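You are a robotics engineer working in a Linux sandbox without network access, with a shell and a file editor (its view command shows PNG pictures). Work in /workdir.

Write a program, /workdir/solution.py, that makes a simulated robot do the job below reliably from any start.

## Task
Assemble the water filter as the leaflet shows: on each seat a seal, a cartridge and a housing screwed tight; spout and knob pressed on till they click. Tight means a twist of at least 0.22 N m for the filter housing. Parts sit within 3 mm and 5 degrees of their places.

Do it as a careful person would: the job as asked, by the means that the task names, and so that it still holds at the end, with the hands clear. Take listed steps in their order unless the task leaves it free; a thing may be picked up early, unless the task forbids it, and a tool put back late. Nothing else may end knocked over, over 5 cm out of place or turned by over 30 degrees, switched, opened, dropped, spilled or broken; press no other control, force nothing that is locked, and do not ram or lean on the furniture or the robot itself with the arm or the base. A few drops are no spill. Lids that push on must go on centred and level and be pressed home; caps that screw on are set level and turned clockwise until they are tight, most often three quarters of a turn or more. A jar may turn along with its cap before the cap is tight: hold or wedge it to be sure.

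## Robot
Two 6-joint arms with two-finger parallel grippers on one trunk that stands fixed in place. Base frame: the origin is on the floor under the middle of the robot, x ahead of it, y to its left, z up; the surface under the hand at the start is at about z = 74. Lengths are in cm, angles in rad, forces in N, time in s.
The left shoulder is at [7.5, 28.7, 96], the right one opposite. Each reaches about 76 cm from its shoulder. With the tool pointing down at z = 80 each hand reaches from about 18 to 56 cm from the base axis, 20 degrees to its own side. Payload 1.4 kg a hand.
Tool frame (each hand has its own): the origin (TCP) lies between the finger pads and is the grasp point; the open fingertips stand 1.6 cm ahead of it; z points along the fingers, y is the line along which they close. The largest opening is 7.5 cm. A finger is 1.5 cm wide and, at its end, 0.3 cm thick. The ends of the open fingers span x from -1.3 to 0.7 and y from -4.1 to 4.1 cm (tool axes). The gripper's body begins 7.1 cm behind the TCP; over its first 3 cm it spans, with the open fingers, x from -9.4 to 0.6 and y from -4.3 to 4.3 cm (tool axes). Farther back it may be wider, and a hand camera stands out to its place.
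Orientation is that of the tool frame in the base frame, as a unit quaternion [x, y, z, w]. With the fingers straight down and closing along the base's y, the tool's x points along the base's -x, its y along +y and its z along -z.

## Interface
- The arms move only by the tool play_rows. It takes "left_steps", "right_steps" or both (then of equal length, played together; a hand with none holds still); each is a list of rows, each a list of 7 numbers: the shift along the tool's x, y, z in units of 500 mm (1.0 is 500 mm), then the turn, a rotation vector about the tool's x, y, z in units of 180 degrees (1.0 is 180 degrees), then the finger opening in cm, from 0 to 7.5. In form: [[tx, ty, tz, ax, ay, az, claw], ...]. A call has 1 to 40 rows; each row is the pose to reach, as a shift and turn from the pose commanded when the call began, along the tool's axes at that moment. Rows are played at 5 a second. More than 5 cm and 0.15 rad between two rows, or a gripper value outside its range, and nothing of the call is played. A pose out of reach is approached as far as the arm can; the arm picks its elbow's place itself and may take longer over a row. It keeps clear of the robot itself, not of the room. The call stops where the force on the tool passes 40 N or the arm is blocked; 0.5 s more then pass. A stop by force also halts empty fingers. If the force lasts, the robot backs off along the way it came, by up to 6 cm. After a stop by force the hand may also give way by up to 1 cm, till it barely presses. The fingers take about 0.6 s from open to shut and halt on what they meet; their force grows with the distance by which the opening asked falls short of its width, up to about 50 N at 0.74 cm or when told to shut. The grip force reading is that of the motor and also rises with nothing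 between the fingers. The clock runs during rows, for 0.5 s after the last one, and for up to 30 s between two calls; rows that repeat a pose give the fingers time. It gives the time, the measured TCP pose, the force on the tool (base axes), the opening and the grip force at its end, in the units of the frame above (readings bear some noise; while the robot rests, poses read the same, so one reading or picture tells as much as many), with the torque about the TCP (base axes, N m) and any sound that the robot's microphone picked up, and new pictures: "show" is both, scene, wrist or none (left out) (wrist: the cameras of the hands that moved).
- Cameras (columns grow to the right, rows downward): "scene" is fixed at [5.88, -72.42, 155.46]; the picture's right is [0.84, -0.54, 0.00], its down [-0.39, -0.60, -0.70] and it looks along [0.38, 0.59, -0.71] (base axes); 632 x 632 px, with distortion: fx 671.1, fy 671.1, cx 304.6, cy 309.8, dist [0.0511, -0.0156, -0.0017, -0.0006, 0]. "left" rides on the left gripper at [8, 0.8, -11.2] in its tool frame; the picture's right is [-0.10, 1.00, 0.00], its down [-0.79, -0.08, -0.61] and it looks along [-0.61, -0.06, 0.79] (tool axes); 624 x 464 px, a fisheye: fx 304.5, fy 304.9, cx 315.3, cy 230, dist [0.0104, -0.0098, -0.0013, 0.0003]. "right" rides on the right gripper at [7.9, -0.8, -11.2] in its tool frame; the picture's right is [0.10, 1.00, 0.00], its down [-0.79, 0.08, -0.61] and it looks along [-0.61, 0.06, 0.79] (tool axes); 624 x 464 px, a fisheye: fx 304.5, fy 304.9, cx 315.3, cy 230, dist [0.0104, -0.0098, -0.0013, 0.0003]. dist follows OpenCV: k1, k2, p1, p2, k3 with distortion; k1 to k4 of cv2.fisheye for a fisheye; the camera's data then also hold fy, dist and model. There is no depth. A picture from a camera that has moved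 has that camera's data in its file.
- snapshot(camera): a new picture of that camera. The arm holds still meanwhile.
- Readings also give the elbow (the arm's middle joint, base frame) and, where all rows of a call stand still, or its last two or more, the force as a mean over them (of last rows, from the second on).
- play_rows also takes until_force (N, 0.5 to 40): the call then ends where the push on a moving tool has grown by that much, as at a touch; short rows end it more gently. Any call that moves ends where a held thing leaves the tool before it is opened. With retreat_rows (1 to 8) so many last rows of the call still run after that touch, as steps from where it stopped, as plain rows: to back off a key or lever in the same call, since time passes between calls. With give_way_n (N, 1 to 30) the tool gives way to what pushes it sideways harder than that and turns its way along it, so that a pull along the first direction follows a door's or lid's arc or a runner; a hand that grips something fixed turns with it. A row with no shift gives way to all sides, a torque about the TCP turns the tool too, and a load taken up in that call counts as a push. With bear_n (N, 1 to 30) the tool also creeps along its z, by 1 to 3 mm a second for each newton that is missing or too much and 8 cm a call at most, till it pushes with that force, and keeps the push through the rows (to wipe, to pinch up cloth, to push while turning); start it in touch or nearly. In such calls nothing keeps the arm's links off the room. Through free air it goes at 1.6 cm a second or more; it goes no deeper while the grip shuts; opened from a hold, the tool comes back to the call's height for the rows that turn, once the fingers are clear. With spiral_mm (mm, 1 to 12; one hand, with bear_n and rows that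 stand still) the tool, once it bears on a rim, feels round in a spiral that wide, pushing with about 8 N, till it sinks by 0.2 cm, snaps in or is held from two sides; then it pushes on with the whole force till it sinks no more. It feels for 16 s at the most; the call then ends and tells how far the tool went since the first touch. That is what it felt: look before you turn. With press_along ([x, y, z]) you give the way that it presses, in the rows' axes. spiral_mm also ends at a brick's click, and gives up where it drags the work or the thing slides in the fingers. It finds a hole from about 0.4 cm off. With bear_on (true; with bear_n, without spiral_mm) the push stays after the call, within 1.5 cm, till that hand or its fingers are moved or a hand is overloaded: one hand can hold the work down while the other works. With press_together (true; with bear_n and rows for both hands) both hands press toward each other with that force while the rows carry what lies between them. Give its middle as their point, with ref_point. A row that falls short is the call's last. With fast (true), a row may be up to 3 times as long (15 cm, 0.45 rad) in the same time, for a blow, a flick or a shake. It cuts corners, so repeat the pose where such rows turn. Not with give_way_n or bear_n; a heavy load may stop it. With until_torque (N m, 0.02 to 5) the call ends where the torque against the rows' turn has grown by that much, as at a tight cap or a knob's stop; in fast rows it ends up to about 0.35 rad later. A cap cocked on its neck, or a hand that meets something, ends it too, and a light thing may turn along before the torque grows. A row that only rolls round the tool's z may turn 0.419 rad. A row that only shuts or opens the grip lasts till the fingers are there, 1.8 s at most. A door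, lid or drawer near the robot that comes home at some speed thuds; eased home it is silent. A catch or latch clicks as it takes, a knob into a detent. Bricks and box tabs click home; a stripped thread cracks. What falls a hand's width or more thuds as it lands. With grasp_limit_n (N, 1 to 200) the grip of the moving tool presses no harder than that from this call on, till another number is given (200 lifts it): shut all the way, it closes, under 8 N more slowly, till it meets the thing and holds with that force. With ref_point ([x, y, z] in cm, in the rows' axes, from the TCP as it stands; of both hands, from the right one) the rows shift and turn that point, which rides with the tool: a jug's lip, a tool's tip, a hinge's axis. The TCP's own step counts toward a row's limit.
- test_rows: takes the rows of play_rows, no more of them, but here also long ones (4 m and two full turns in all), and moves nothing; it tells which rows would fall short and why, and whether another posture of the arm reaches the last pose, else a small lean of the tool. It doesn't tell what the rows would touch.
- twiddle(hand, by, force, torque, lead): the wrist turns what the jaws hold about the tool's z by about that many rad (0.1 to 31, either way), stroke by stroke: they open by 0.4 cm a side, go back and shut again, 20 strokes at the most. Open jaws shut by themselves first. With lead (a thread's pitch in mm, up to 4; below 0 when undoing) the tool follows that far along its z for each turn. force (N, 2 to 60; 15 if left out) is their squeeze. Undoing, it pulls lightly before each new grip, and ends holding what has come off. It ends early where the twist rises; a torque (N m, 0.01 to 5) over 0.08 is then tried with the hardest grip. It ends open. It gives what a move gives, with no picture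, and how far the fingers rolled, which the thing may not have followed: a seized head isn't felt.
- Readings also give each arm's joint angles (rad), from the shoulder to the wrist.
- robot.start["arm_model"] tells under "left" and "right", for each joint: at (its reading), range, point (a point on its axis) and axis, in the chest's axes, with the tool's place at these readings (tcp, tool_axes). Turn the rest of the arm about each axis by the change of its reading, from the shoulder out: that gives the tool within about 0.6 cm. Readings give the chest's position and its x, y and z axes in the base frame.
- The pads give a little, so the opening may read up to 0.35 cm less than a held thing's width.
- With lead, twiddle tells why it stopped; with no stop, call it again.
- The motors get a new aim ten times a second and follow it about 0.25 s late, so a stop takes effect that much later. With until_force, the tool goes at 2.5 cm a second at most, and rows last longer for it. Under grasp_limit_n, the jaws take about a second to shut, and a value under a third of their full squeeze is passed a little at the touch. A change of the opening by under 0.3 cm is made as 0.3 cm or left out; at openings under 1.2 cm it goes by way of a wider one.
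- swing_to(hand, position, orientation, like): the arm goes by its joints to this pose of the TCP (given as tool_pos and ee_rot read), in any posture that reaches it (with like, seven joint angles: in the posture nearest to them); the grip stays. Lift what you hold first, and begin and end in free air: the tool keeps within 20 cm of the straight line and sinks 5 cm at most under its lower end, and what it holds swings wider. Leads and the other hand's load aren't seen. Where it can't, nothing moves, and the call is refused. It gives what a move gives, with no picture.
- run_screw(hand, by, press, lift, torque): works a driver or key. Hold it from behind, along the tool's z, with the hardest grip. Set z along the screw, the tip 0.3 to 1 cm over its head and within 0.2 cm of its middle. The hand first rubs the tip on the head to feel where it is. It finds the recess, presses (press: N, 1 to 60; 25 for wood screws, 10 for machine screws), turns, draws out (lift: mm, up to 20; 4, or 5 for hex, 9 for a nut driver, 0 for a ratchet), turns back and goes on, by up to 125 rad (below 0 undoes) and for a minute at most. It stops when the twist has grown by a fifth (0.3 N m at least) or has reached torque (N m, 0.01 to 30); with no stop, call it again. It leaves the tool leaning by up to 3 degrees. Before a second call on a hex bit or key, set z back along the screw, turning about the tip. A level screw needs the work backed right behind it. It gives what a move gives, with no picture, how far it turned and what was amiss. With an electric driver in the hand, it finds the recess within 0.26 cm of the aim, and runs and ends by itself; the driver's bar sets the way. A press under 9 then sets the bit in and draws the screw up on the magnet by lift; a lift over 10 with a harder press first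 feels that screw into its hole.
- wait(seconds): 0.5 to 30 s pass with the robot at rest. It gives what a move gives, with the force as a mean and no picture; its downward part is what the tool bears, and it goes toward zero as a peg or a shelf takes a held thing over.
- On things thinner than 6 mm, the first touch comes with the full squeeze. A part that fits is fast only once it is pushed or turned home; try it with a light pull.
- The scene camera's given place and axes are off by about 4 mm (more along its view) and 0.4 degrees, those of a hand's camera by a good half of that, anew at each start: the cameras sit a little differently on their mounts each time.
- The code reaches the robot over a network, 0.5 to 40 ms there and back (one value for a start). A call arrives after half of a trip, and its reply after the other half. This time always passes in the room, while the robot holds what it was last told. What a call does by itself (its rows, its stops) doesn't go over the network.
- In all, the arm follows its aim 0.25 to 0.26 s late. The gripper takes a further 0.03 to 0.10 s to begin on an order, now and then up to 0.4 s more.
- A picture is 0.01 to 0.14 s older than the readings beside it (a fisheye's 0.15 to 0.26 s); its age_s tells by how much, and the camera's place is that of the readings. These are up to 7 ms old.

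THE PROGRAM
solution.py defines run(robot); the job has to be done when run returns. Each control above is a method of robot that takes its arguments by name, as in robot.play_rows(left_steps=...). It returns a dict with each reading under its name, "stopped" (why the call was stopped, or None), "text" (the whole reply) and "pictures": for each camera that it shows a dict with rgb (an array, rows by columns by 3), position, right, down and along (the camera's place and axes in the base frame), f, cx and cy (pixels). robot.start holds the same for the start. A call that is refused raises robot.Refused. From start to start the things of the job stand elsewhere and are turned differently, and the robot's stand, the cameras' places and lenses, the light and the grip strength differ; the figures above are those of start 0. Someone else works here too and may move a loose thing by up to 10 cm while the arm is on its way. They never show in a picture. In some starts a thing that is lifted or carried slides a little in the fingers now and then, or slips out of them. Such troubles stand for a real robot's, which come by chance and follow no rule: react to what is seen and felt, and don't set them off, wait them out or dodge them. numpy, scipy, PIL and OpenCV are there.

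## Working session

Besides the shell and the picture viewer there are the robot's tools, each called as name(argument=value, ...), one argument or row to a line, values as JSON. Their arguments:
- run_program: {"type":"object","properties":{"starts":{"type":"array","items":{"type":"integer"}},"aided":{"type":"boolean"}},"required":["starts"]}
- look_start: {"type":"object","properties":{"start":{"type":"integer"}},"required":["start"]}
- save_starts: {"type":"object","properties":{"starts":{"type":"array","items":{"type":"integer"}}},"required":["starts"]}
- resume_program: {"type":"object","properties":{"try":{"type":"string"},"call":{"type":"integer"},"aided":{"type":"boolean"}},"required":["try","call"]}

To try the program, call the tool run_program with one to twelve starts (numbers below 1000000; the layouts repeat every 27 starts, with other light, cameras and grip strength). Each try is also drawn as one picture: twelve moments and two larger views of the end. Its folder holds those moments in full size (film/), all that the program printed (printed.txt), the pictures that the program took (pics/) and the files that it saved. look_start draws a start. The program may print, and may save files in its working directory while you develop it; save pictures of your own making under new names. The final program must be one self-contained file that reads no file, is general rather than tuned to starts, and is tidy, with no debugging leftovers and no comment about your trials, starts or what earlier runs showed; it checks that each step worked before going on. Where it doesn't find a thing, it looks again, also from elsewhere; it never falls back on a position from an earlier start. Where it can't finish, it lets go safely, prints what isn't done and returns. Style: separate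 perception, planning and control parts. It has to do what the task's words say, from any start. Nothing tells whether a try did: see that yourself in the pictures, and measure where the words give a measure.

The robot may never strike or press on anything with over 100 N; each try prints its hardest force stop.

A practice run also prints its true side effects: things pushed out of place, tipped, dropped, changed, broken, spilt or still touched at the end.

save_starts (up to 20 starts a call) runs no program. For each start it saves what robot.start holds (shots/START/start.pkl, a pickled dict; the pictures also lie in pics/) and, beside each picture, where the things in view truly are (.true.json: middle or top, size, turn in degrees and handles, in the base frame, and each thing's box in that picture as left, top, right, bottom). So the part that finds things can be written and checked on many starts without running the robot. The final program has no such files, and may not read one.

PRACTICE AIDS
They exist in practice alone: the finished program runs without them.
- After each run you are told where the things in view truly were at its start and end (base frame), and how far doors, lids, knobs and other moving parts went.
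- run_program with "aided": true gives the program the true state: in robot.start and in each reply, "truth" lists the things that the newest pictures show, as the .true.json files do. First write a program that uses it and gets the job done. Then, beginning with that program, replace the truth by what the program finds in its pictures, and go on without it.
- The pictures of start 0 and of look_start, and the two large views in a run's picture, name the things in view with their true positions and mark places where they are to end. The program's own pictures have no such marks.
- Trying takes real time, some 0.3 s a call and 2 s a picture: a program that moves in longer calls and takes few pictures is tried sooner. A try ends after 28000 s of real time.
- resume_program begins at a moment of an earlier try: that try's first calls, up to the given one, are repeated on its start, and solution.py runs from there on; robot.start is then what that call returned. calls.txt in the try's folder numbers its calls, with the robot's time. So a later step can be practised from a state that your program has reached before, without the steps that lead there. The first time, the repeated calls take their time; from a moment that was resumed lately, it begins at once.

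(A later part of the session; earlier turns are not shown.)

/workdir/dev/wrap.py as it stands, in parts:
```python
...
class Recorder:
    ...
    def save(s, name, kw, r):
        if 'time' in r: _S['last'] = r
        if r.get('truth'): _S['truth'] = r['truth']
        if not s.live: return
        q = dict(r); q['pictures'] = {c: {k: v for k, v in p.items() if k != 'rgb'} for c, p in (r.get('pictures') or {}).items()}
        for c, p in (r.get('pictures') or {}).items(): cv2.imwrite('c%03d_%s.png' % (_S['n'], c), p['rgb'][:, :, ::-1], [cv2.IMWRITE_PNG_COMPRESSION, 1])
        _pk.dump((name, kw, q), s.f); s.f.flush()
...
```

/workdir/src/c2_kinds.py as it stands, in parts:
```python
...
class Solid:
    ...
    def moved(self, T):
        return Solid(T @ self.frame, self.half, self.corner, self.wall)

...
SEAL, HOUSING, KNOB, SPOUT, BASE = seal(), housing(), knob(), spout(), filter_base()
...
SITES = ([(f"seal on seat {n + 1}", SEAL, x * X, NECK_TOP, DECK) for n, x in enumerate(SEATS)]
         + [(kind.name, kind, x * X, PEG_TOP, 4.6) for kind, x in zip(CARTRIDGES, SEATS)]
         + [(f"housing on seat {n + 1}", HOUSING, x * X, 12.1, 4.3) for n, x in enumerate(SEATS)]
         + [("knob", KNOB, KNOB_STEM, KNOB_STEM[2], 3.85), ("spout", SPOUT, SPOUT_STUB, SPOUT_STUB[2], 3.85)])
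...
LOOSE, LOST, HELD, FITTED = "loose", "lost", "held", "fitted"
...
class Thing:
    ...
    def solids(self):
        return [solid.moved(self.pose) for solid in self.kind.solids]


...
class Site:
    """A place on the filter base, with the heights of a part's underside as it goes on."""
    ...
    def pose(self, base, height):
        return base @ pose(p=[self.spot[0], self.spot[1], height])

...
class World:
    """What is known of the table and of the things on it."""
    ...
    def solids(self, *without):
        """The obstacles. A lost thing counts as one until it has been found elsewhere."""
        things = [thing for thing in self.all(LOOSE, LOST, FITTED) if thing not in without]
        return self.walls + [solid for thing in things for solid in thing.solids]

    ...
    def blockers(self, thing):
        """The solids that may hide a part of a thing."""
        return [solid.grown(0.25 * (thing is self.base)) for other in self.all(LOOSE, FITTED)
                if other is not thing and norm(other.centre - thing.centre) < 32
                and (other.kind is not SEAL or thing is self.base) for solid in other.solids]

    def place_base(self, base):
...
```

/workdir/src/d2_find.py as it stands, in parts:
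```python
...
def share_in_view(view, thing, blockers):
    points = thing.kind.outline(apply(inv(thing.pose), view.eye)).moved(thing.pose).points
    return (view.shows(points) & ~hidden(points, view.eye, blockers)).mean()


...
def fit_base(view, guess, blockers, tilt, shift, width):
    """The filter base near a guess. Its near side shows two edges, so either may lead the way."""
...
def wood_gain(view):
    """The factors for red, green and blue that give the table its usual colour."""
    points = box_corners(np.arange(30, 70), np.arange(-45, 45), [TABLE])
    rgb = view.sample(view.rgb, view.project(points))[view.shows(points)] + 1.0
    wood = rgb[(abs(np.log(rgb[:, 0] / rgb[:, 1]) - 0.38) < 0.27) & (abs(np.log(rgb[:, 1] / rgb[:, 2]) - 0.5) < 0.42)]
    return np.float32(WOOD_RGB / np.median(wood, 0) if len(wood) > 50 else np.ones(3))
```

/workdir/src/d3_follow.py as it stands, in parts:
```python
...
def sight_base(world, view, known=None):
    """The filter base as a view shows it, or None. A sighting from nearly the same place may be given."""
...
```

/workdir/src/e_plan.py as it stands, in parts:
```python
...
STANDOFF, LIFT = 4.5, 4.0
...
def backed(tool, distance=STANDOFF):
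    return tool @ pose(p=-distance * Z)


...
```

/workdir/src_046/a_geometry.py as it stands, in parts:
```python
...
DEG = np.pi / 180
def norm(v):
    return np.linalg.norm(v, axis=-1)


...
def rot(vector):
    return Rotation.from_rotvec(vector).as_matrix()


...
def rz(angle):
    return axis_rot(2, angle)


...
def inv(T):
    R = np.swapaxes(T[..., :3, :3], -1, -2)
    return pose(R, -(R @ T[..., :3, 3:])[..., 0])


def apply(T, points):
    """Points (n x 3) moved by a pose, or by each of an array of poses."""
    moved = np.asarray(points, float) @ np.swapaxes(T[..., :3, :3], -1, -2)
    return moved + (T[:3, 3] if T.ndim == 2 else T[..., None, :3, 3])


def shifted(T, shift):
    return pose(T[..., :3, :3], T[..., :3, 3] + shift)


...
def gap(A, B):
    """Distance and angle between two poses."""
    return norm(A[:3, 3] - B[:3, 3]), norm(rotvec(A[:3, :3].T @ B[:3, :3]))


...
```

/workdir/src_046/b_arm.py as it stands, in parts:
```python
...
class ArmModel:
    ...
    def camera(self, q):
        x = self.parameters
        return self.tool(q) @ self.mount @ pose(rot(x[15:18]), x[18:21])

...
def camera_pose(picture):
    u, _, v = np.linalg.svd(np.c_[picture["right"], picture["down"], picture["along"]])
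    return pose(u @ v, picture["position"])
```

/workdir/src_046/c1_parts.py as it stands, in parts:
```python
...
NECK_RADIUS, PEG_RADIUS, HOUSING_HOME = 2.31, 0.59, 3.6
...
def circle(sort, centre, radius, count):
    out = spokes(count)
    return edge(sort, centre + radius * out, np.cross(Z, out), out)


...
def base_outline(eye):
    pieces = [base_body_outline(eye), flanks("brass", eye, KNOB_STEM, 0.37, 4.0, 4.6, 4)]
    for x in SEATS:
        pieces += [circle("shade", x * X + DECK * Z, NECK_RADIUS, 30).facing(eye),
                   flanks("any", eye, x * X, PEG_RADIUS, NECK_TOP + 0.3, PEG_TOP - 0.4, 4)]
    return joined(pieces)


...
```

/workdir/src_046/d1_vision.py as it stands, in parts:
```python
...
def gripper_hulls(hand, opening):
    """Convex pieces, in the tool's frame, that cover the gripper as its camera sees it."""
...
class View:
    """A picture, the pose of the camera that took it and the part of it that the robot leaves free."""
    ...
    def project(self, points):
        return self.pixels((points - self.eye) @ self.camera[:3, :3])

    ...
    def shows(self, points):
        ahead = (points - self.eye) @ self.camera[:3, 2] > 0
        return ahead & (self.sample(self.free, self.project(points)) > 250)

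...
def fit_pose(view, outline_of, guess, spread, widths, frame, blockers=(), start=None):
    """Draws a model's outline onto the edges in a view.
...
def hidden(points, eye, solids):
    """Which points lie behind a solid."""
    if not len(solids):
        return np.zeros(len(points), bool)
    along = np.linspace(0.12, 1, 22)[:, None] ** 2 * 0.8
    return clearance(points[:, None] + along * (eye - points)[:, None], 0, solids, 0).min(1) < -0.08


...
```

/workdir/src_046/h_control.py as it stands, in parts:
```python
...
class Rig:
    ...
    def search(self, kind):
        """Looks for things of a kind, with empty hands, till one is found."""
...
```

```bash
cd /workdir && cat > dev/g146.py <<'E'
import json,glob
exec(''.join(open(f).read() for f in sorted(glob.glob('/workdir/src/*.py'))))
np.set_printoptions(precision=2,suppress=True,linewidth=200)
def load(n,opening,d='/workdir/runs/046_start146/pics/'):
    p=json.load(open(d+'%d_right.json'%n)); p['rgb']=np.ascontiguousarray(cv2.imread(d+'%d_right.png'%n)[:,:,::-1])
    C=camera_pose(p)
    M=pose(np.array([[0.10,1,0],[-0.79,0.08,-0.61],[-0.61,0.06,0.79]]).T,[7.9,-0.8,-11.2]); M[:3,:3]=Rotation.from_matrix(M[:3,:3]).as_matrix()
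    tool=C@inv(M)
    v=View(p,C,gripper=[apply(tool,h) for h in gripper_hulls(-1,opening)]); v.gain=wood_gain(v) if n!=510 else None
    return v
B=pose(rz(-80*DEG),[55.1,3.0,74.5])@pose(p=X)
def world():
    w=World(); w.place_base(B.copy())
    for r in SITES:
        s=Site(*r); t=Thing(s.kind,s.pose(B,HOUSING_HOME if s.kind is HOUSING else s.rest),FITTED); w.things.append(t)
    return w
def draw(v,T,blockers,img=None,col=(0,255,0)):
    img=cv2.resize(v.rgb[:,:,::-1],None,fx=2,fy=2) if img is None else img
    o=base_outline(apply(inv(T),v.eye)).moved(T); vis=v.shows(o.points)&~hidden(o.points,v.eye,blockers)
    for p,k in zip(v.project(o.points),vis): cv2.circle(img,tuple(np.int32(p*2+0.5)),2,col if k else (128,128,128),-1)
    return img
if __name__=='__main__':
    v0=load(506,7.5); v=load(510,3.0); v.gain=v0.gain; print(v.gain)
    w=world(); bl=w.blockers(w.base)
    r=np.random.default_rng(0); fits=[]
    fr=v.camera
    for i in range(150):
        T=fr@pose(rot(r.normal(0,0.04,3)),r.normal(0,0.4,3))@inv(fr)@B
        mv=T@inv(B); b=[s.moved(mv) for s in bl]+Thing(BASE,T).solids[1:]
        f=fit_pose(v,base_outline,T,[0.03]*3+[0.7]*3,(16,10,7,4,3,2),pose(p=T[:3,3]),b); fits.append((f.support,f.in_view,f.pose))
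    fits.sort(key=lambda f:-f[0]*f[1])
    for s,i,T in fits[:8]: print('%.2f %.2f'%(s,i),apply(inv(T),v.eye),np.degrees(gap(T,B)[1]))
    T=fits[0][2]; mv=T@inv(B); b=[s.moved(mv) for s in bl]+Thing(BASE,T).solids[1:]
    cv2.imwrite('/workdir/v/a.png',draw(v,T,b)); np.save('/tmp/T146.npy',T)
E
python3 dev/g146.py
```

```text
[1.27 1.23 1.24]
0.69 0.26 [ 14.19 -14.52   7.39] 1.2487901422417949
0.72 0.25 [ 14.23 -14.5    7.32] 1.1179096612078756
0.79 0.23 [ 14.25 -14.29   7.31] 1.1185004150585343
0.63 0.28 [ 14.19 -14.56   7.38] 1.0837533727970483
0.68 0.26 [ 14.11 -14.58   7.46] 1.3992876412349375
0.71 0.24 [ 14.31 -14.46   7.17] 0.5775448058890287
0.62 0.27 [ 14.18 -14.56   7.44] 1.2714720758692213
0.66 0.25 [ 14.23 -14.27   7.3 ] 1.1674485447369103
```

View /workdir/v/a.png

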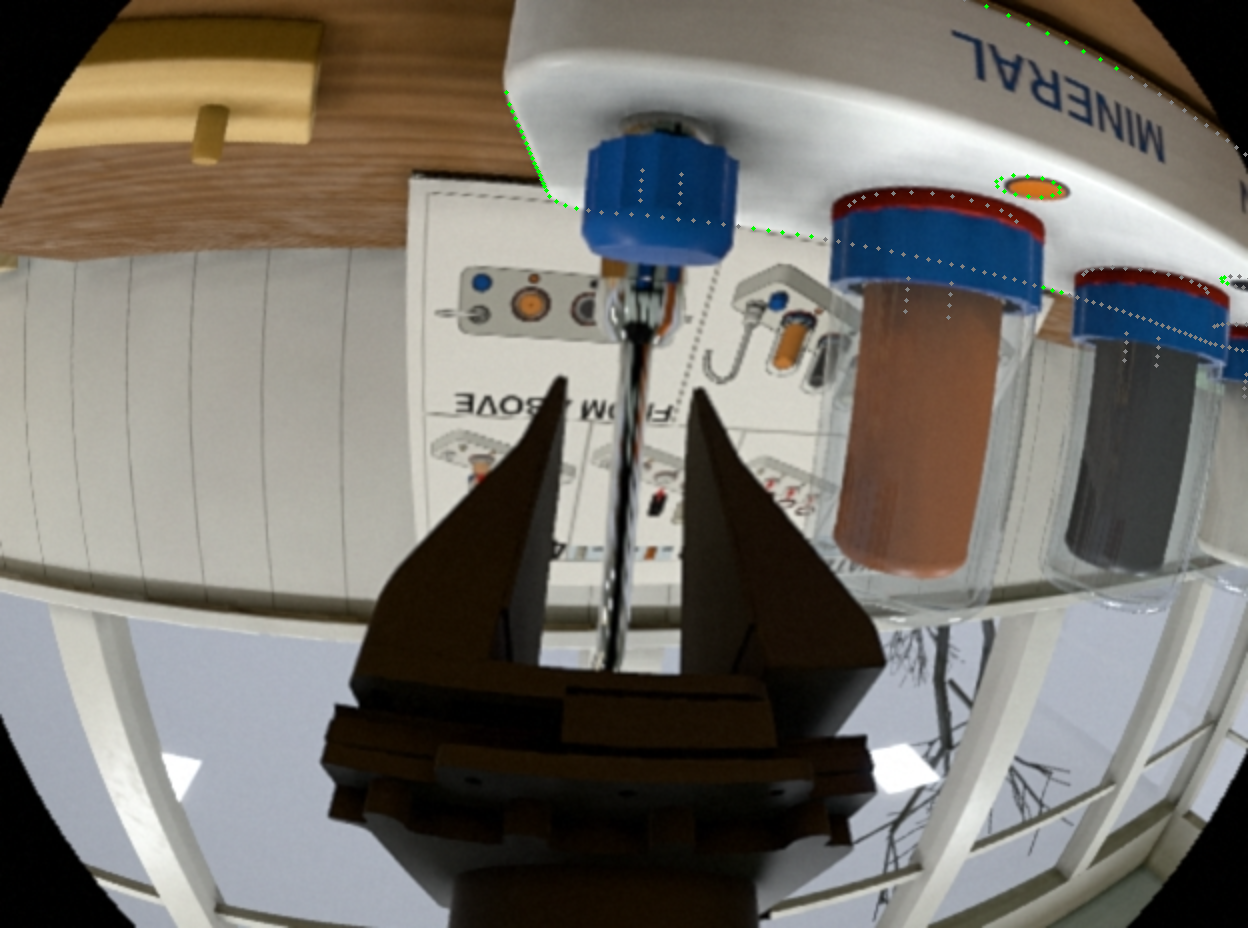

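```bash
cd /workdir && cat > dev/g146b.py <<'E'
__name__='x'; exec(open('/workdir/dev/g146.py').read())
v0=load(506,7.5); v=load(510,3.0); v.gain=v0.gain
T=np.load('/tmp/T146.npy'); v.camera=B@inv(T)@v.camera
r=np.random.default_rng(0)
for i in range(24):
    w=world(); bl=w.blockers(w.base)
    s=0.2 if i<12 else 0.5
    K=shifted(B@pose(rot(r.normal(0,0.01,3))),r.normal(0,s,3))
    w.place_base(shifted(B,r.normal(0,0.3,3)*[1,1,0])); b0=w.base.pose; bl=w.blockers(w.base)
    near = fit_pose(v, base_outline, K, [0.004] * 3 + [0.2] * 3, (7, 4, 3, 2), pose(p=K[:3, 3]), bl + Thing(BASE, K).solids[1:])
    f=fit_base(v, w.base.pose, bl, 0.012, 0.7, 16)
    sh=share_in_view(v,w.base,bl)
    seen=sight_base(w,v,K)
    print((K-B)[:3,3],'share %.2f near %.2f/%.2f'%(sh,near.support,near.in_view),(near.pose-B)[:3,3],'fit %.2f/%.2f'%(f.support,f.in_view),(f.pose-B)[:3,3],'->',None if seen is None else '%.1f'%gap(seen,K)[0], w.base.pose is not b0)
E
python3 dev/g146b.py; grep -n "sight_base\|base_nearby" src/*
```

```text
[ 0.02 -0.11  0.07] share 0.21 near 0.76/0.20 [-0.03 -0.   -0.  ] fit 0.80/0.19 [-0.05  0.    0.03] -> 0.1 False
[-0.47 -0.04 -0.25] share 0.19 near 0.75/0.18 [-0.28 -0.01  0.01] fit 0.87/0.18 [-0.3  -0.02  0.1 ] -> 0.3 False
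[ 0.27 -0.13  0.07] share 0.21 near 0.72/0.20 [ 0.03 -0.02  0.07] fit 0.81/0.20 [-0.06  0.    0.03] -> 0.3 False
[-0.2  -0.04 -0.03] share 0.21 near 0.80/0.19 [-0.12  0.01  0.02] fit 0.82/0.20 [-0.06  0.    0.03] -> 0.1 False
[ 0.3  -0.25  0.3 ] share 0.21 near 0.18/0.25 [ 0.61 -0.18  0.47] fit 0.82/0.19 [-0.06  0.    0.03] -> 0.5 False
[0.36 0.26 0.07] share 0.17 near 0.44/0.20 [0.38 0.03 0.04] fit 0.87/0.18 [-0.3  -0.02  0.1 ] -> 0.7 False
[ 0.14 -0.24 -0.13] share 0.19 near 0.78/0.19 [-0.1  -0.01  0.04] fit 0.83/0.18 [-0.3  -0.02  0.09] -> 0.4 False
[0.32 0.26 0.13] share 0.16 near 0.76/0.19 [-0.03 -0.    0.04] fit 0.83/0.19 [-0.31 -0.02  0.1 ] -> 0.4 False
[-0.26 -0.13  0.19] share 0.19 near 0.68/0.21 [-0.17  0.04  0.04] fit 0.77/0.22 [-0.03  0.    0.02] -> 0.2 False
[-0.26  0.13  0.12] share 0.21 near 0.77/0.19 [-0.2  -0.01  0.04] fit 0.77/0.19 [-0.06  0.    0.03] -> 0.2 False
[-0.15  0.05  0.21] share 0.20 near 0.75/0.19 [-0.09 -0.01  0.17] fit 0.85/0.18 [-0.3  -0.02  0.09] -> 0.1 False
[-0.03 -0.21  0.17] share 0.17 near 0.79/0.19 [-0.19 -0.01  0.09] fit 0.87/0.19 [-0.3  -0.02  0.09] -> 0.3 False
[ 0.05 -0.04  0.1 ] share 0.20 near 0.64/0.19 [-0.08 -0.02  0.02] fit 0.79/0.19 [-0.06  0.    0.03] -> 0.2 False
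[0.39 0.42 0.04] share 0.17 near 0.70/0.19 [ 0.09 -0.03 -0.02] fit 0.87/0.18 [-0.3  -0.02  0.1 ] -> 0.5 False
[-0.51 -0.52  0.13] share 0.20 near 0.32/0.28 [-0.5  -0.59  0.09] fit 0.81/0.20 [-0.07  0.    0.05] -> 0.7 False
[-1.18  0.61  0.17] share 0.20 near 0.18/0.19 [-1.12  0.57  0.18] fit 0.82/0.19 [-0.07  0.    0.04] -> 1.3 False
[-0.05 -0.4   0.54] share 0.19 near 0.12/0.22 [ 0.03 -0.41  0.71] fit 0.87/0.18 [-0.3  -0.02  0.1 ] -> 0.6 False
[ 0.15 -0.05 -0.59] share 0.16 near 0.69/0.19 [ 0.06  0.   -0.02] fit 0.83/0.18 [-0.31 -0.02  0.12] -> 0.6 False
[-0.02  0.04 -0.74] share 0.22 near 0.57/0.21 [-0.04 -0.01 -0.08] fit 0.70/0.22 [-0.04  0.    0.02] -> 0.7 False
[ 0.31 -0.08 -0.74] share 0.21 near 0.46/0.23 [ 0.57 -0.16 -0.41] fit 0.74/0.18 [-0.06  0.01  0.02] -> 0.8 False
[-0.1  -0.22  0.26] share 0.18 near 0.71/0.19 [-0.12  0.02 -0.01] fit 0.83/0.19 [-0.3  -0.02  0.1 ] -> 0.4 False
[ 0.54 -0.03 -0.14] share 0.22 near 0.71/0.19 [ 0.13  0.02 -0.18] fit 0.75/0.19 [-0.05  0.01  0.02] -> 0.4 False
[-0.31 -0.8   0.36] share 0.20 near 0.35/0.25 [-0.03 -0.78  0.14] fit 0.80/0.19 [-0.06  0.    0.03] -> 0.9 False
[ 0.07  1.16 -0.39] share 0.21 near 0.30/0.14 [ 0.08  1.15 -0.4 ] fit 0.82/0.19 [-0.07  0.    0.04] -> 1.2 False
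src/d3_follow.py:46:def sight_base(world, view, known=None):
src/d3_follow.py:71:        sight_base(world, view)
src/i_skills.py:64:def base_nearby(rig, arm, base):
src/i_skills.py:67:    seen = sight_base(rig.world, view, base)
src/i_skills.py:79:        base = base_nearby(rig, arm, base)
src/i_skills.py:91:    base = steer(rig, arm, base_nearby(rig, arm, base), partial(goal, -0.4, 0.35))
src/i_skills.py:169:            (set_on_neck if site.kind is HOUSING else slip_over_peg)(rig, arm, leg, base_nearby(rig, arm, base))
src/i_skills.py:200:        base = sight_base(rig.world, view)
src/i_skills.py:231:    sightings = [(view, base) for view in views if (base := sight_base(world, view)) is not None]
src/i_skills.py:275:    base = base_nearby(rig, arm, base)
src/j_task.py:72:            base = sight_base(world, view) if leg.stop.site else world.base.pose
```

```bash
cd /workdir && for f in runs/04[135]_start*/out.txt; do awk -v f=$f '/=====/{s=$3} /begin_stroke/{b=1;next} b&&/sight_base/{if(s=="spout"||s=="knob")print substr(f,6,12),s,$0; b=0}' $f; done | python3 -c "
import sys,re,numpy as np
L=[]
for l in sys.stdin:
    m=re.search(r'\[(.*?)\]',l)
    L.append((np.linalg.norm([float(x) for x in m.group(1).split()]) if m else 9,l.strip()[:130]))
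L.sort(reverse=True)
print(len(L))
for d,l in L[:25]: print('%.2f'%d,l)
"; grep -c "filter base has moved" runs/04[135]_start*/out.txt | grep -v ":0"
```

```text
112
9.00 041_start127 spout 350  sight_base NONE 0.38/0.76 0.39/1.00 0.41/0.73
9.00 041_start127 spout 344  sight_base NONE 0.34/0.71 0.32/1.00 0.33/0.72
0.49 043_start142 spout 429  sight_base [0.42 -0.23 -0.11] 0.6 0.77/0.32
0.44 043_start143 spout 698  sight_base [0.43 -0.08 -0.05] 0.3 0.83/0.51
0.44 041_start127 spout 356  sight_base [-0.35 0.26 -0.01] 0.8 0.72/0.47 0.83/0.69 0.73/0.47
0.40 041_start131 spout 416  sight_base [0.38 -0.06 0.12] 0.3 0.88/0.33
0.39 041_start130 spout 426  sight_base [0.03 0.39 0.03] 0.1 0.96/0.15
0.38 041_start132 spout 344  sight_base [0.26 -0.27 -0.07] 0.5 0.98/0.40
0.36 041_start129 spout 357  sight_base [-0.1 -0.28 -0.2] 0.4 1.00/0.31
0.34 043_start137 spout 341  sight_base [0.05 -0.32 -0.09] 0.4 0.94/0.33
0.33 041_start123 spout 341  sight_base [-0.3 0.1 -0.11] 0.2 0.90/0.43
0.32 043_start138 spout 430  sight_base [0.1 -0.01 0.3] 0.1 0.80/0.09
0.31 045_start140 spout 743  sight_base [-0.13 0.09 0.27] 0.1 0.87/0.30
0.31 045_start128 spout 663  sight_base [-0.12 -0.26 -0.11] 0.1 0.90/0.34
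0.30 045_start134 spout 435  sight_base [-0.22 0.19 -0.09] 0.4 0.85/0.36
0.30 043_start140 knob 350  sight_base [-0.29 -0.02 -0.08] 0.0 1.00/0.22
0.30 041_start127 spout 333  sight_base [-0.19 -0.07 -0.22] 0.2 0.95/0.38
0.30 045_start136 spout 728  sight_base [0.18 0.06 -0.23] 0.1 0.86/0.32
0.30 043_start140 spout 413  sight_base [-0.06 -0.03 0.29] 0.2 0.89/0.22
0.30 043_start144 spout 393  sight_base [-0.26 0.14 -0.03] 0.2 1.00/0.15
0.29 045_start134 spout 424  sight_base [-0.14 -0.1 -0.23] 0.2 1.00/0.35
0.28 045_start128 spout 652  sight_base [-0.11 -0.22 -0.13] 0.2 0.99/0.32
0.28 043_start142 spout 440  sight_base [0.27 -0.06 -0.03] 0.7 0.95/0.34
0.27 041_start125 spout 387  sight_base [0.13 0.16 -0.17] 0.2 0.89/0.39
0.27 041_start129 spout 368  sight_base [-0.24 0.03 -0.11] 0.3 0.74/0.42 0.93/0.61 0.76/0.42
runs/041_start124/out.txt:1
runs/041_start126/out.txt:6
runs/041_start127/out.txt:2
```

```bash
cd /workdir && cat > dev/g146c.py <<'E'
__name__='x'; exec(open('/workdir/dev/g146.py').read())
r=np.random.default_rng(0); ims=[]
for n in (506,507,508):
    v=load(n,7.5); w=world(); bl=w.blockers(w.base); fits=[]
    for i in range(60):
        fr=v.camera; T=fr@pose(rot(r.normal(0,0.05,3)),r.normal(0,0.5,3))@inv(fr)@B
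        mv=T@inv(B); b=[s.moved(mv) for s in bl]+Thing(BASE,T).solids[1:]
        f=fit_pose(v,base_outline,T,[0.03]*3+[0.7]*3,(16,10,7,4,3,2),pose(p=T[:3,3]),b); fits.append((f.support,f.in_view,f.pose))
    fits.sort(key=lambda f:-f[0]*f[1]); T=fits[0][2]; print(n,'%.2f %.2f'%fits[0][:2], (T-B)[:3,3], np.degrees(gap(T,B)[1]))
    v.camera=B@inv(T)@v.camera
    for i in range(8):
        w=world(); w.place_base(shifted(B@pose(rz(r.normal(0,0.01))),r.normal(0,0.4,3)*[1,1,0])); b0=w.base.pose;bl=w.blockers(w.base)
        f=fit_base(v, w.base.pose, bl, 0.012, 0.7, 16)
        s=sight_base(w,v)
        print('   ',(b0-B)[:3,3],'fit %.2f/%.2f'%(f.support,f.in_view),None if s is None else ((s-B)[:3,3],apply(s,[14,2,4])-apply(B,[14,2,4])),w.base.pose is not b0)
    ims.append(cv2.resize(draw(v,B,bl),None,fx=.5,fy=.5,interpolation=cv2.INTER_AREA))
E
python3 dev/g146c.py
```

```text
506 0.85 0.24 [ 1.29  0.44 -1.01] 3.3430797125919463
    [0.8  0.38 0.  ] fit 0.91/0.19 (array([ 0.17,  0.01, -0.13]), array([ 0.02, -0.03, -0.1 ])) False
    [-0.39  0.05  0.  ] fit 0.98/0.18 (array([ 0.11,  0.01, -0.08]), array([ 0.02, -0.02, -0.06])) False
    [0.32 0.15 0.  ] fit 0.98/0.17 (array([ 0.14,  0.01, -0.11]), array([ 0.03, -0.02, -0.09])) False
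    [ 0.55 -0.44  0.  ] fit 0.98/0.17 (array([ 0.06, -0.  , -0.07]), array([ 0.03, -0.01, -0.06])) False
    [0.29 0.09 0.  ] fit 0.98/0.17 (array([ 0.05, -0.  , -0.07]), array([ 0.03, -0.01, -0.07])) False
    [-0.59 -0.35  0.  ] fit 0.96/0.18 (array([ 0.11,  0.01, -0.07]), array([ 0.01, -0.02, -0.05])) False
    [-0.19 -0.39  0.  ] fit 0.96/0.17 (array([ 0.11,  0.01, -0.08]), array([ 0.02, -0.02, -0.06])) False
    [0.15 0.32 0.  ] fit 0.98/0.18 (array([ 0.14,  0.01, -0.11]), array([ 0.02, -0.02, -0.08])) False
507 0.95 0.54 [0.32 0.4  0.43] 0.9381018243796978
    [-0.73  0.7   0.  ] fit 0.91/0.52 (array([-0.01,  0.01,  0.02]), array([ 0.01,  0.  , -0.02])) False
    [0.95 0.08 0.  ] fit 0.89/0.44 (array([-0.01,  0.01,  0.  ]), array([ 0.  ,  0.  , -0.01])) False
    [0.45 0.07 0.  ] fit 1.00/0.41 (array([-0.  ,  0.01,  0.  ]), array([-0.  ,  0.  , -0.02])) False
    [-0.12  0.    0.  ] fit 1.00/0.45 (array([-0.01,  0.01,  0.01]), array([ 0.01,  0.01, -0.02])) False
    [0.21 0.3  0.  ] fit 1.00/0.43 (array([-0.  ,  0.01,  0.01]), array([-0.  ,  0.  , -0.01])) False
    [ 0.4  -0.14  0.  ] fit 1.00/0.42 (array([0.  , 0.  , 0.01]), array([-0.01, -0.  , -0.  ])) False
    [ 0.23 -0.42  0.  ] fit 0.99/0.43 (array([-0.01,  0.  ,  0.01]), array([ 0.  ,  0.  , -0.01])) False
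    [-0.69 -0.46  0.  ] fit 0.98/0.45 (array([ 0.  , -0.01,  0.02]), array([-0.  , -0.01,  0.02])) False
508 0.90 0.10 [0.22 0.5  0.2 ] 0.909798351900891
    [-0.18 -0.55  0.  ] fit 1.00/0.06 (array([-0.06, -0.11, -0.15]), array([ 0.03, -0.08, -0.15])) False
    [ 0.25 -0.12  0.  ] fit 1.00/0.07 (array([-0.03, -0.03, -0.04]), array([-0.  , -0.02, -0.03])) False
    [-0.25  0.19  0.  ] fit 1.00/0.07 (array([0.09, 0.09, 0.12]), array([-0.03,  0.05,  0.12])) False
    [-1.    0.27  0.  ] fit 0.96/0.08 (array([0.01, 0.08, 0.11]), array([-0.03,  0.07,  0.12])) False
    [ 0.24 -0.01  0.  ] fit 1.00/0.06 (array([ 0.22, -0.01, -0.06]), array([ 0.01, -0.08, -0.07])) False
    [-0.3   0.29  0.  ] fit 1.00/0.07 (array([-0.12,  0.13,  0.21]), array([-0.06,  0.16,  0.22])) False
    [0.65 0.26 0.  ] fit 0.91/0.08 (array([-0.02,  0.04,  0.07]), array([-0.02,  0.05,  0.08])) False
    [-0.44 -0.19  0.  ] fit 1.00/0.06 (array([-0.21, -0.01,  0.04]), array([-0.01,  0.06,  0.05])) False
```

```bash
cd /workdir && grep -n "tried" src/*; cat src/e_plan.py | sed -n 60,247p; grep -n "MISHAP" runs/04[135]_start*/out.txt | sed -E 's/.*MISHAP //' | cut -c1-60 | sort | uniq -c | sort -rn
```

```text
src/a_geometry.py:20:    """Something did not go as planned; the step may be tried again."""
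src/a_geometry.py:24:    """The part has to be set down and taken anew before the step is tried again."""
src/c2_kinds.py:229:    tried: tuple = ()         # the tool's poses in earlier tries to take it
src/e_plan.py:83:    tried: tuple = ()         # tool poses that are best not used again
src/e_plan.py:99:        for tool in self.tried:
src/e_plan.py:183:    stops = [Stop(thing.pose[None], lift=lift, slack=0.2, tried=thing.tried), goal]
src/e_plan.py:217:        tools, prices = Stop(thing.pose[None], slack=0.2, tried=thing.tried).rate(model, thing.kind, grasps, solids)
src/i_skills.py:38:    thing.tried += (thing.pose @ grasp,)

def work_prices(model, tools, opening, prices, solids, stations, slack=0.0):
    """Adds the prices of reach and of room for tool poses; `stations` gives the poses that go with each."""
    prices = np.array(np.broadcast_to(prices, tools.shape[:-2]), float)
    opening = np.broadcast_to(opening, prices.shape)
    open_ = np.isfinite(prices)
    prices[open_] += reach_price(model, stations(tools[open_]))
    if solids is not None:
        which = np.argwhere(np.isfinite(prices))
        for batch in np.array_split(which, 1 + len(which) // 150):
            at = tuple(batch.T)
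            prices[at] += room_price(model, stations(tools[at]), opening[at], solids, slack)
    return prices


@dataclass(eq=False)
class Stop:
    """Poses in which a part may be taken or left, the price of each, and how far it is lifted there."""
    poses: np.ndarray
    price: object = 0.0
    lift: float = LIFT
    slack: float = 0.0        # by this much the fingers may crowd their surround
    site: Site = None
    tried: tuple = ()         # tool poses that are best not used again

    def passes(self, tools):
        """The poses that a grasp passes: at the part, backed off from it and lifted with it."""
        return np.stack([tools, backed(tools, 1.2), backed(tools), shifted(tools, self.lift / 2 * Z),
                         shifted(tools, self.lift * Z)], -3)

    def rate(self, model, kind, grasps, solids):
        """For each grasp the best tool pose here and its price. Without solids only the reach counts."""
        poses = (self.poses[:, None] @ pose(ROUND)).reshape(-1, 4, 4) if kind.round else self.poses
        holds = grasps.poses
        if self.site and kind is SEAL:
            holds = np.array([hooking(hold, inv(hold), pose(), 0, 0.3) for hold in holds])
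        tools = poses @ holds[:, None]
        askew, dip, camera_on_top = abs(tools[..., 2, 1]), -tools[..., 2, 2], tools[..., 2, 0] > 0.2
        prices = np.where((dip > -0.02) & (askew < 0.65), self.price + grasps.price[:, None] + 1.5 * askew ** 2, np.inf)
        for tool in self.tried:
            prices += 1.5 * (abs(tools - tool) < [0.2, 0.2, 0.2, 1.2]).all((-1, -2))
        if self.site:
            out_of_sight = angle_between(inv(grasps.poses @ model.mount)[:, None, :3, 3], Z) > 38 * DEG
            prices = np.where(camera_on_top | out_of_sight, np.inf, prices + 9 * np.maximum(0.6 - dip, 0))
        prices = work_prices(model, tools, grasps.opening[:, None], prices, solids, self.passes, self.slack)
        best = np.arange(len(tools)), prices.argmin(1)
        return tools[best], prices[best]


def site_stop(world, site):
    if site.kind is SEAL:
        return Stop(site.pose(world.base.pose, NECK_TOP)[None], lift=2.5, slack=0.2, site=site)
    T, lift = site.pose(world.base.pose, site.rest), site.entry - site.rest + 1.5
    if site.kind.round:
        return Stop(T[None], lift=lift, site=site)
    yaw = heading(T[:3, 0]) + np.radians(np.arange(-180, 180, 10))
    swivel = abs(wrap(yaw) - heading(T[:3, 0]))
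    prices = np.where(abs(wrap(yaw)) < 140 * DEG, 0.3 * swivel, np.inf)
    return Stop(pose(rz(yaw), T[:3, 3]), prices, lift, site=site)


def spare_spots(world, solids, count=16):
    """Well spread points of the table with room round them, near enough to one of the arms."""
    points = world.table[(world.table[:, 0] > 27) & (norm(abs(world.table[:, :2]) - [6, 29]) < 56)]
    room = np.min([clearance(points + height * Z, 0, solids[len(FURNITURE):], 12) for height in (1, 6)], 0)
    spots = []
    while len(spots) < count and room.max(initial=0) > 4.5:
        best = np.argmax(room - 0.06 * abs(points[:, 1]))
        if room[best] > 4.5:
            spots.append(points[best])
        room[norm(points - points[best]) < 7] = 0
    return spots


def table_stops(world, kind, solids, raised=0.0):
    """All the ways in which a part may be left on the table; the fingers may need it raised a little."""
    stops, rests = [], kind.rests if kind.upturned is None else kind.rests + (kind.upturned,)
    for spot, rest in itertools.product(spare_spots(world, solids), rests):
        awkward = 0 if rest[2, 2] > 0.9 else 0.6 if rest[2, 2] > -0.9 and kind in (HOUSING, SPOUT) else 5
        rest = shifted(rest, (raised + 0.45 * (kind in (SEAL, SPOUT))) * Z - apply(rest, kind.centre) * [1, 1, 0])
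        for T in pose(ROUND[:1] if abs(rest[2, 2]) > 0.9 else ROUND[::2], spot) @ rest:
            room = clearance(apply(T, kind.balls[:, :3]), kind.balls[:, 3], solids[1:], 4).min()
            if room > 1.5:
                stops.append(Stop(T[None], 0.2 * (4 - room) + awkward + 2 * (kind is SEAL), slack=0.1))
    return stops


@dataclass
class Leg:
    """One carry: who takes the part how, and where it goes."""
    price: float
    side: str
    thing: Thing
    width: float
    opening: float
    take: np.ndarray          # the tool's poses
    leave: np.ndarray
    lift: float
    stop: Stop


def cheapest_route(costs):
    """From costs by arm, stop and grasp: the price and the legs (arm, grasp, from, to) from stop 0 to stop 1."""
    value = np.full(costs.shape[1], np.inf)
    value[1] = 0
    for _ in range(4):
        leave = costs + value[:, None]
        take = costs + leave.min(1)[:, None]
        value[2:] = take.min((0, 2))[2:] + RELAY
    legs, here = [], 0
    while here != 1 and len(legs) < 4:
        arm, grasp = np.unravel_index(take[:, here].argmin(), take[:, here].shape)
        legs.append((arm, grasp, here, leave[arm, :, grasp].argmin()))
        here = legs[-1][-1]
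    return take[:, 0].min(), legs


def plan_leg(world, models, thing, site, holder=None, grasp=None, direct=True):
    """The first leg of a part's cheapest way to its site, or None. A holder and its grasp may be given."""
    kind, solids = thing.kind, world.solids(thing)
    grasps = kind.grasps if holder is None else grasp + kind.grasps
    goal = site_stop(world, site)
    lift = goal.lift + 1 if site.bears(world.base.pose, thing) else LIFT
    stops = [Stop(thing.pose[None], lift=lift, slack=0.2, tried=thing.tried), goal]
    rated, exact = {}, set()

    def costs():
        for a, s in itertools.product(range(2), range(len(stops))):
            if (a, s) not in rated:
                rated[a, s] = stops[s].rate(models[SIDES[a]], kind, grasps, None)
        table = np.array([[rated[a, s][1] for s in range(len(stops))] for a in range(2)])
        if holder is not None:
            table[:, 0], table[SIDES.index(holder), 0, 0] = np.inf, 0
            table[SIDES.index(holder), 1, 0] += 0 if direct else 20
        return table

    while True:
        price, legs = cheapest_route(costs())
        rough = {(a, s) for a, _, *ends in legs for s in ends} - exact
        if np.isfinite(price) and rough:
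            for a, s in rough:
                rated[a, s] = stops[s].rate(models[SIDES[a]], kind, grasps, solids)
            exact |= rough
        elif price > RELAY + 0.5 and len(stops) == 2 and (spare := table_stops(world, kind, solids)):
            stops += spare
        elif np.isfinite(price):
            a, g, _, s = legs[0]
            return Leg(price, SIDES[a], thing, grasps.width[g], grasps.opening[g], rated[a, 0][0][g], rated[a, s][0][g],
                       lift, stops[s])
        else:
            return None


def plan_take(models, thing, solids, grasps):
    """The best way to take a part up, wherever it is to go; its price may be infinite."""
    legs = []
    for side, model in models.items():
        tools, prices = Stop(thing.pose[None], slack=0.2, tried=thing.tried).rate(model, thing.kind, grasps, solids)
        g = prices.argmin()
        legs.append(Leg(prices[g], side, thing, grasps.width[g], grasps.opening[g], tools[g], None, LIFT, None))
    return min(legs, key=lambda leg: leg.price)


def plan_rescue(world, models, thing):
    """The way to take up a part that is hard to get at, or None."""
    leg = plan_take(models, thing, world.solids(thing), thing.kind.far or thing.kind.grasps)
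    return leg if np.isfinite(leg.price) else None


def hemmed_in(world, models, thing):
    """Whether a part is out of the usual reach, or would be much harder to take once the filter has grown."""
    now, later = [plan_take(models, thing, world.solids(thing) + more, thing.kind.grasps).price
                  for more in ([], world.coming(thing.kind))]
    return np.isinf(later) or later > now + 1.5


def plan_rest(world, models, side, thing, grasp):
    """The leg that takes a held part to a free place on the table where it is easy to take again."""
    kind, solids = thing.kind, world.solids(thing) + world.coming(thing.kind)
    for raised in (0, 0.5, 1.1, 2):
        legs = []
        for stop in table_stops(world, kind, solids, raised):
            (tool,), (price,) = stop.rate(models[side], kind, grasp, solids)
            if np.isfinite(price):
                legs.append(Leg(price, side, thing, grasp.width[0], grasp.opening[0], None, tool, LIFT, stop))
        if legs:
            return min(sorted(legs, key=lambda leg: leg.price)[:8], key=lambda leg: leg.price + min(
                plan_take(models, Thing(kind, leg.leave @ inv(grasp.poses[0])), solids, kind.grasps).price, 20))
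     25 the left arm stopped: the held thing left the tool
     22 the right arm stopped: the held thing left the tool
     19 no seal was found within reach
     12 the housing is not to be seen on its site
      9 the filter base has moved
      8 the knob does not go on
      6 the black cartridge is not to be seen on its site
      3 the white cartridge does not go on
      3 the orange cartridge does not go on
      3 the housing is not where it was
      2 the right arm stopped: out of reach
      2 the orange cartridge is not where it was
      2 the knob has left its site
      1 the white cartridge is not where it was
      1 the white cartridge has left its site
      1 the seal sits badly
      1 the right arm stopped: stopped in row 6 (right hand): the he
      1 the left arm stopped: stopped in row 7 (left hand): the forc
      1 the left arm stopped: stopped in row 6 (left hand): the held
      1 the knob sits badly
      1 the housing binds before it is home
```

```bash
cd /workdir && grep -n "^SPOUT = " -A12 src/c2_kinds.py; grep -n "^STANDOFF\|^SITES" -A3 src/*.py | cut -c1-170; cat > dev/g146d.py <<'E'
__name__='x'; exec(open('/workdir/dev/g146.py').read())
M=pose(np.array([[0.10,1,0],[-0.79,0.08,-0.61],[-0.61,0.06,0.79]]).T,[7.9,-0.8,-11.2]); M[:3,:3]=Rotation.from_matrix(M[:3,:3]).as_matrix()
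v0=load(506,7.5); v=load(510,3.0); T=np.load('/tmp/T146.npy')
S=[Site(*r) for r in SITES][-1]
t=inv(S.pose(T,S.rest))@v.camera@inv(M); print('tool in spout frame\n',t,'\nafter approach',backed(t,-STANDOFF)[:3,3])
for g in SPOUT.turning.poses: print(g[:3,3],g[:3,2])
for n in (437,449,460,472,478,485,491,498,504,510):
    p=json.load(open('/workdir/runs/046_start146/pics/%d_right.json'%n)); print(n,p['position'],p['along'])
E
python3 dev/g146d.py
```

```text
src/c2_kinds.py:214:SITES = ([(f"seal on seat {n + 1}", SEAL, x * X, NECK_TOP, DECK) for n, x in enumerate(SEATS)]
src/c2_kinds.py-215-         + [(kind.name, kind, x * X, PEG_TOP, 4.6) for kind, x in zip(CARTRIDGES, SEATS)]
src/c2_kinds.py-216-         + [(f"housing on seat {n + 1}", HOUSING, x * X, 12.1, 4.3) for n, x in enumerate(SEATS)]
src/c2_kinds.py-217-         + [("knob", KNOB, KNOB_STEM, KNOB_STEM[2], 3.85), ("spout", SPOUT, SPOUT_STUB, SPOUT_STUB[2], 3.85)])
--
src/e_plan.py:26:STANDOFF, LIFT = 4.5, 4.0
src/e_plan.py-27-RELAY = 2.0       # the price of setting a part down and taking it anew
src/e_plan.py-28-
src/e_plan.py-29-
tool in spout frame
 [[-0.01 -1.    0.01  0.06]
 [-0.45  0.01  0.89 -3.22]
 [-0.89  0.01 -0.45  5.55]
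 [ 0.    0.    0.    1.  ]] 
after approach [0.09 0.8  3.52]
[-0.53  0.    5.57] [ 0.89  0.   -0.45]
[-0.56  0.    5.52] [ 0.93  0.   -0.37]
[-0.58  0.    5.46] [ 0.97  0.   -0.26]
[-0.53  0.    6.57] [ 0.89  0.   -0.45]
[-0.56  0.    6.52] [ 0.93  0.   -0.37]
[-0.58  0.    6.46] [ 0.97  0.   -0.26]
437 [58.92, -28.85, 84.03] [0.0308, 0.9802, 0.1958]
449 [58.22, -29.07, 83.59] [0.0619, 0.9773, 0.2023]
460 [44.6, -20.51, 84.09] [0.8165, 0.5384, 0.2085]
472 [43.56, -14.71, 81.89] [0.9545, 0.2216, 0.1992]
478 [43.48, -14.35, 82.0] [0.9569, 0.2095, 0.2011]
485 [43.53, -14.24, 81.95] [0.9585, 0.2043, 0.1986]
491 [43.47, -14.18, 81.83] [0.9572, 0.2131, 0.1958]
498 [43.74, -14.5, 82.01] [0.9533, 0.2216, 0.2055]
504 [43.59, -14.45, 81.98] [0.9549, 0.2157, 0.2039]
510 [43.49, -14.31, 81.97] [0.9564, 0.2119, 0.201]
```

```bash
cd /workdir && cat > dev/g146e.py <<'E'
__name__='x'; exec(open('/workdir/dev/g146.py').read())
r=np.random.default_rng(0); ims=[]
for n in (468,474,480,487,493,500,506):
    v=load(n,7.5); w=world(); bl=w.blockers(w.base); print(n,v.eye,'share %.2f'%share_in_view(v,w.base,bl))
    for i in range(3):
        G=shifted(B,[0.3,0.4,0.3]+r.normal(0,0.2,3)); frame, spread = pose(p=G[:3, 3]), [0.012] * 3 + [0.7] * 3; o=[]
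        for outline, reach in itertools.product((base_body_outline, deck_outline), (16, 8)):
            rough = fit_pose(v, outline, G, spread, (reach, 0.7 * reach, 5), frame, bl).pose
            f=fit_pose(v, base_outline, G, spread, (6, 4, 3, 2), frame,[*bl, *Thing(BASE, rough).solids[1:]], rough)
            o.append('%.2f/%.2f %s'%(f.support,f.in_view,(f.pose-B)[:3,3].round(1)))
            if n==506 and i==0: ims.append(draw(v,f.pose,bl)[:300,200:800])
        print('   ',' | '.join(o))
cv2.imwrite('/workdir/v/a.png',np.vstack([np.hstack(ims[:2]),np.hstack(ims[2:])]))
E
python3 dev/g146e.py
```

```text
468 [ 44.38 -14.28 104.77] share 0.18
    0.98/0.18 [ 1.5  0.4 -1.5] | 1.00/0.18 [0.2 0.3 0.4] | 1.00/0.18 [0.2 0.3 0.4] | 1.00/0.18 [0.2 0.3 0.4]
    0.98/0.18 [ 1.5  0.4 -1.5] | 1.00/0.18 [0.2 0.3 0.4] | 1.00/0.18 [0.2 0.3 0.4] | 1.00/0.18 [0.2 0.3 0.4]
    0.98/0.18 [ 1.5  0.4 -1.5] | 0.98/0.18 [ 1.5  0.4 -1.5] | 1.00/0.18 [0.2 0.3 0.3] | 1.00/0.18 [0.2 0.3 0.3]
474 [ 44.28 -14.24 104.91] share 0.18
    1.00/0.18 [0.1 0.3 0.3] | 1.00/0.18 [0.1 0.3 0.4] | 1.00/0.18 [0.1 0.3 0.3] | 1.00/0.18 [0.1 0.3 0.3]
    0.98/0.18 [ 1.5  0.4 -1.5] | 1.00/0.18 [0.1 0.3 0.3] | 1.00/0.18 [0.1 0.3 0.3] | 1.00/0.18 [0.1 0.3 0.3]
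    0.98/0.18 [ 1.5  0.4 -1.5] | 1.00/0.18 [0.2 0.3 0.3] | 1.00/0.18 [0.2 0.3 0.3] | 1.00/0.18 [0.2 0.3 0.3]
480 [ 44.29 -14.22 104.79] share 0.18
    0.98/0.18 [ 1.5  0.5 -1.5] | 1.00/0.18 [0.1 0.4 0.3] | 1.00/0.18 [0.1 0.4 0.3] | 1.00/0.18 [0.1 0.4 0.3]
    0.98/0.18 [ 1.5  0.5 -1.5] | 0.98/0.18 [ 1.5  0.5 -1.5] | 1.00/0.18 [0.1 0.4 0.3] | 1.00/0.18 [0.1 0.4 0.3]
    0.98/0.18 [ 1.5  0.5 -1.5] | 1.00/0.18 [0.2 0.4 0.3] | 1.00/0.18 [0.2 0.4 0.3] | 1.00/0.18 [0.2 0.4 0.3]
487 [ 44.12 -14.23 104.8 ] share 0.18
    0.98/0.18 [ 1.5  0.6 -1.5] | 1.00/0.18 [0.1 0.4 0.3] | 1.00/0.18 [0.1 0.4 0.3] | 1.00/0.18 [0.1 0.4 0.3]
    0.98/0.18 [ 1.5  0.6 -1.5] | 1.00/0.18 [0.1 0.4 0.3] | 1.00/0.18 [0.1 0.4 0.3] | 1.00/0.18 [0.1 0.4 0.3]
    0.98/0.18 [ 1.5  0.6 -1.5] | 1.00/0.18 [0.1 0.4 0.3] | 1.00/0.18 [0.1 0.4 0.3] | 1.00/0.18 [0.1 0.4 0.3]
493 [ 44.16 -14.26 104.83] share 0.18
    0.98/0.18 [ 1.5  0.4 -1.5] | 1.00/0.18 [0.1 0.3 0.4] | 1.00/0.18 [0.1 0.3 0.4] | 1.00/0.18 [0.1 0.3 0.4]
    0.98/0.18 [ 1.5  0.4 -1.5] | 0.98/0.18 [ 1.5  0.4 -1.5] | 1.00/0.18 [0.1 0.3 0.4] | 1.00/0.18 [0.1 0.3 0.4]
    0.98/0.18 [ 1.5  0.4 -1.5] | 0.98/0.18 [ 1.5  0.4 -1.5] | 1.00/0.18 [0.2 0.3 0.4] | 1.00/0.18 [0.2 0.3 0.4]
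500 [ 44.25 -14.26 104.79] share 0.18
    0.98/0.18 [ 1.5  0.4 -1.5] | 1.00/0.18 [0.1 0.3 0.4] | 1.00/0.18 [0.1 0.3 0.4] | 1.00/0.18 [0.1 0.3 0.4]
    0.98/0.18 [ 1.5  0.4 -1.5] | 0.98/0.18 [ 1.5  0.4 -1.5] | 1.00/0.18 [0.2 0.3 0.3] | 1.00/0.18 [0.2 0.3 0.3]
    0.98/0.18 [ 1.5  0.4 -1.5] | 1.00/0.18 [0.1 0.3 0.3] | 1.00/0.18 [0.1 0.3 0.3] | 1.00/0.18 [0.1 0.3 0.3]
506 [ 44.18 -14.32 104.86] share 0.18
    1.00/0.18 [0.1 0.3 0.4] | 1.00/0.18 [0.1 0.3 0.4] | 1.00/0.18 [0.1 0.3 0.4] | 1.00/0.18 [0.1 0.3 0.3]
    0.98/0.18 [ 1.5  0.4 -1.5] | 1.00/0.18 [0.2 0.3 0.3] | 1.00/0.18 [0.2 0.3 0.3] | 1.00/0.18 [0.2 0.3 0.3]
    1.00/0.18 [0.1 0.3 0.4] | 1.00/0.18 [0.1 0.3 0.4] | 1.00/0.18 [0.1 0.3 0.4] | 1.00/0.18 [0.1 0.3 0.4]
```

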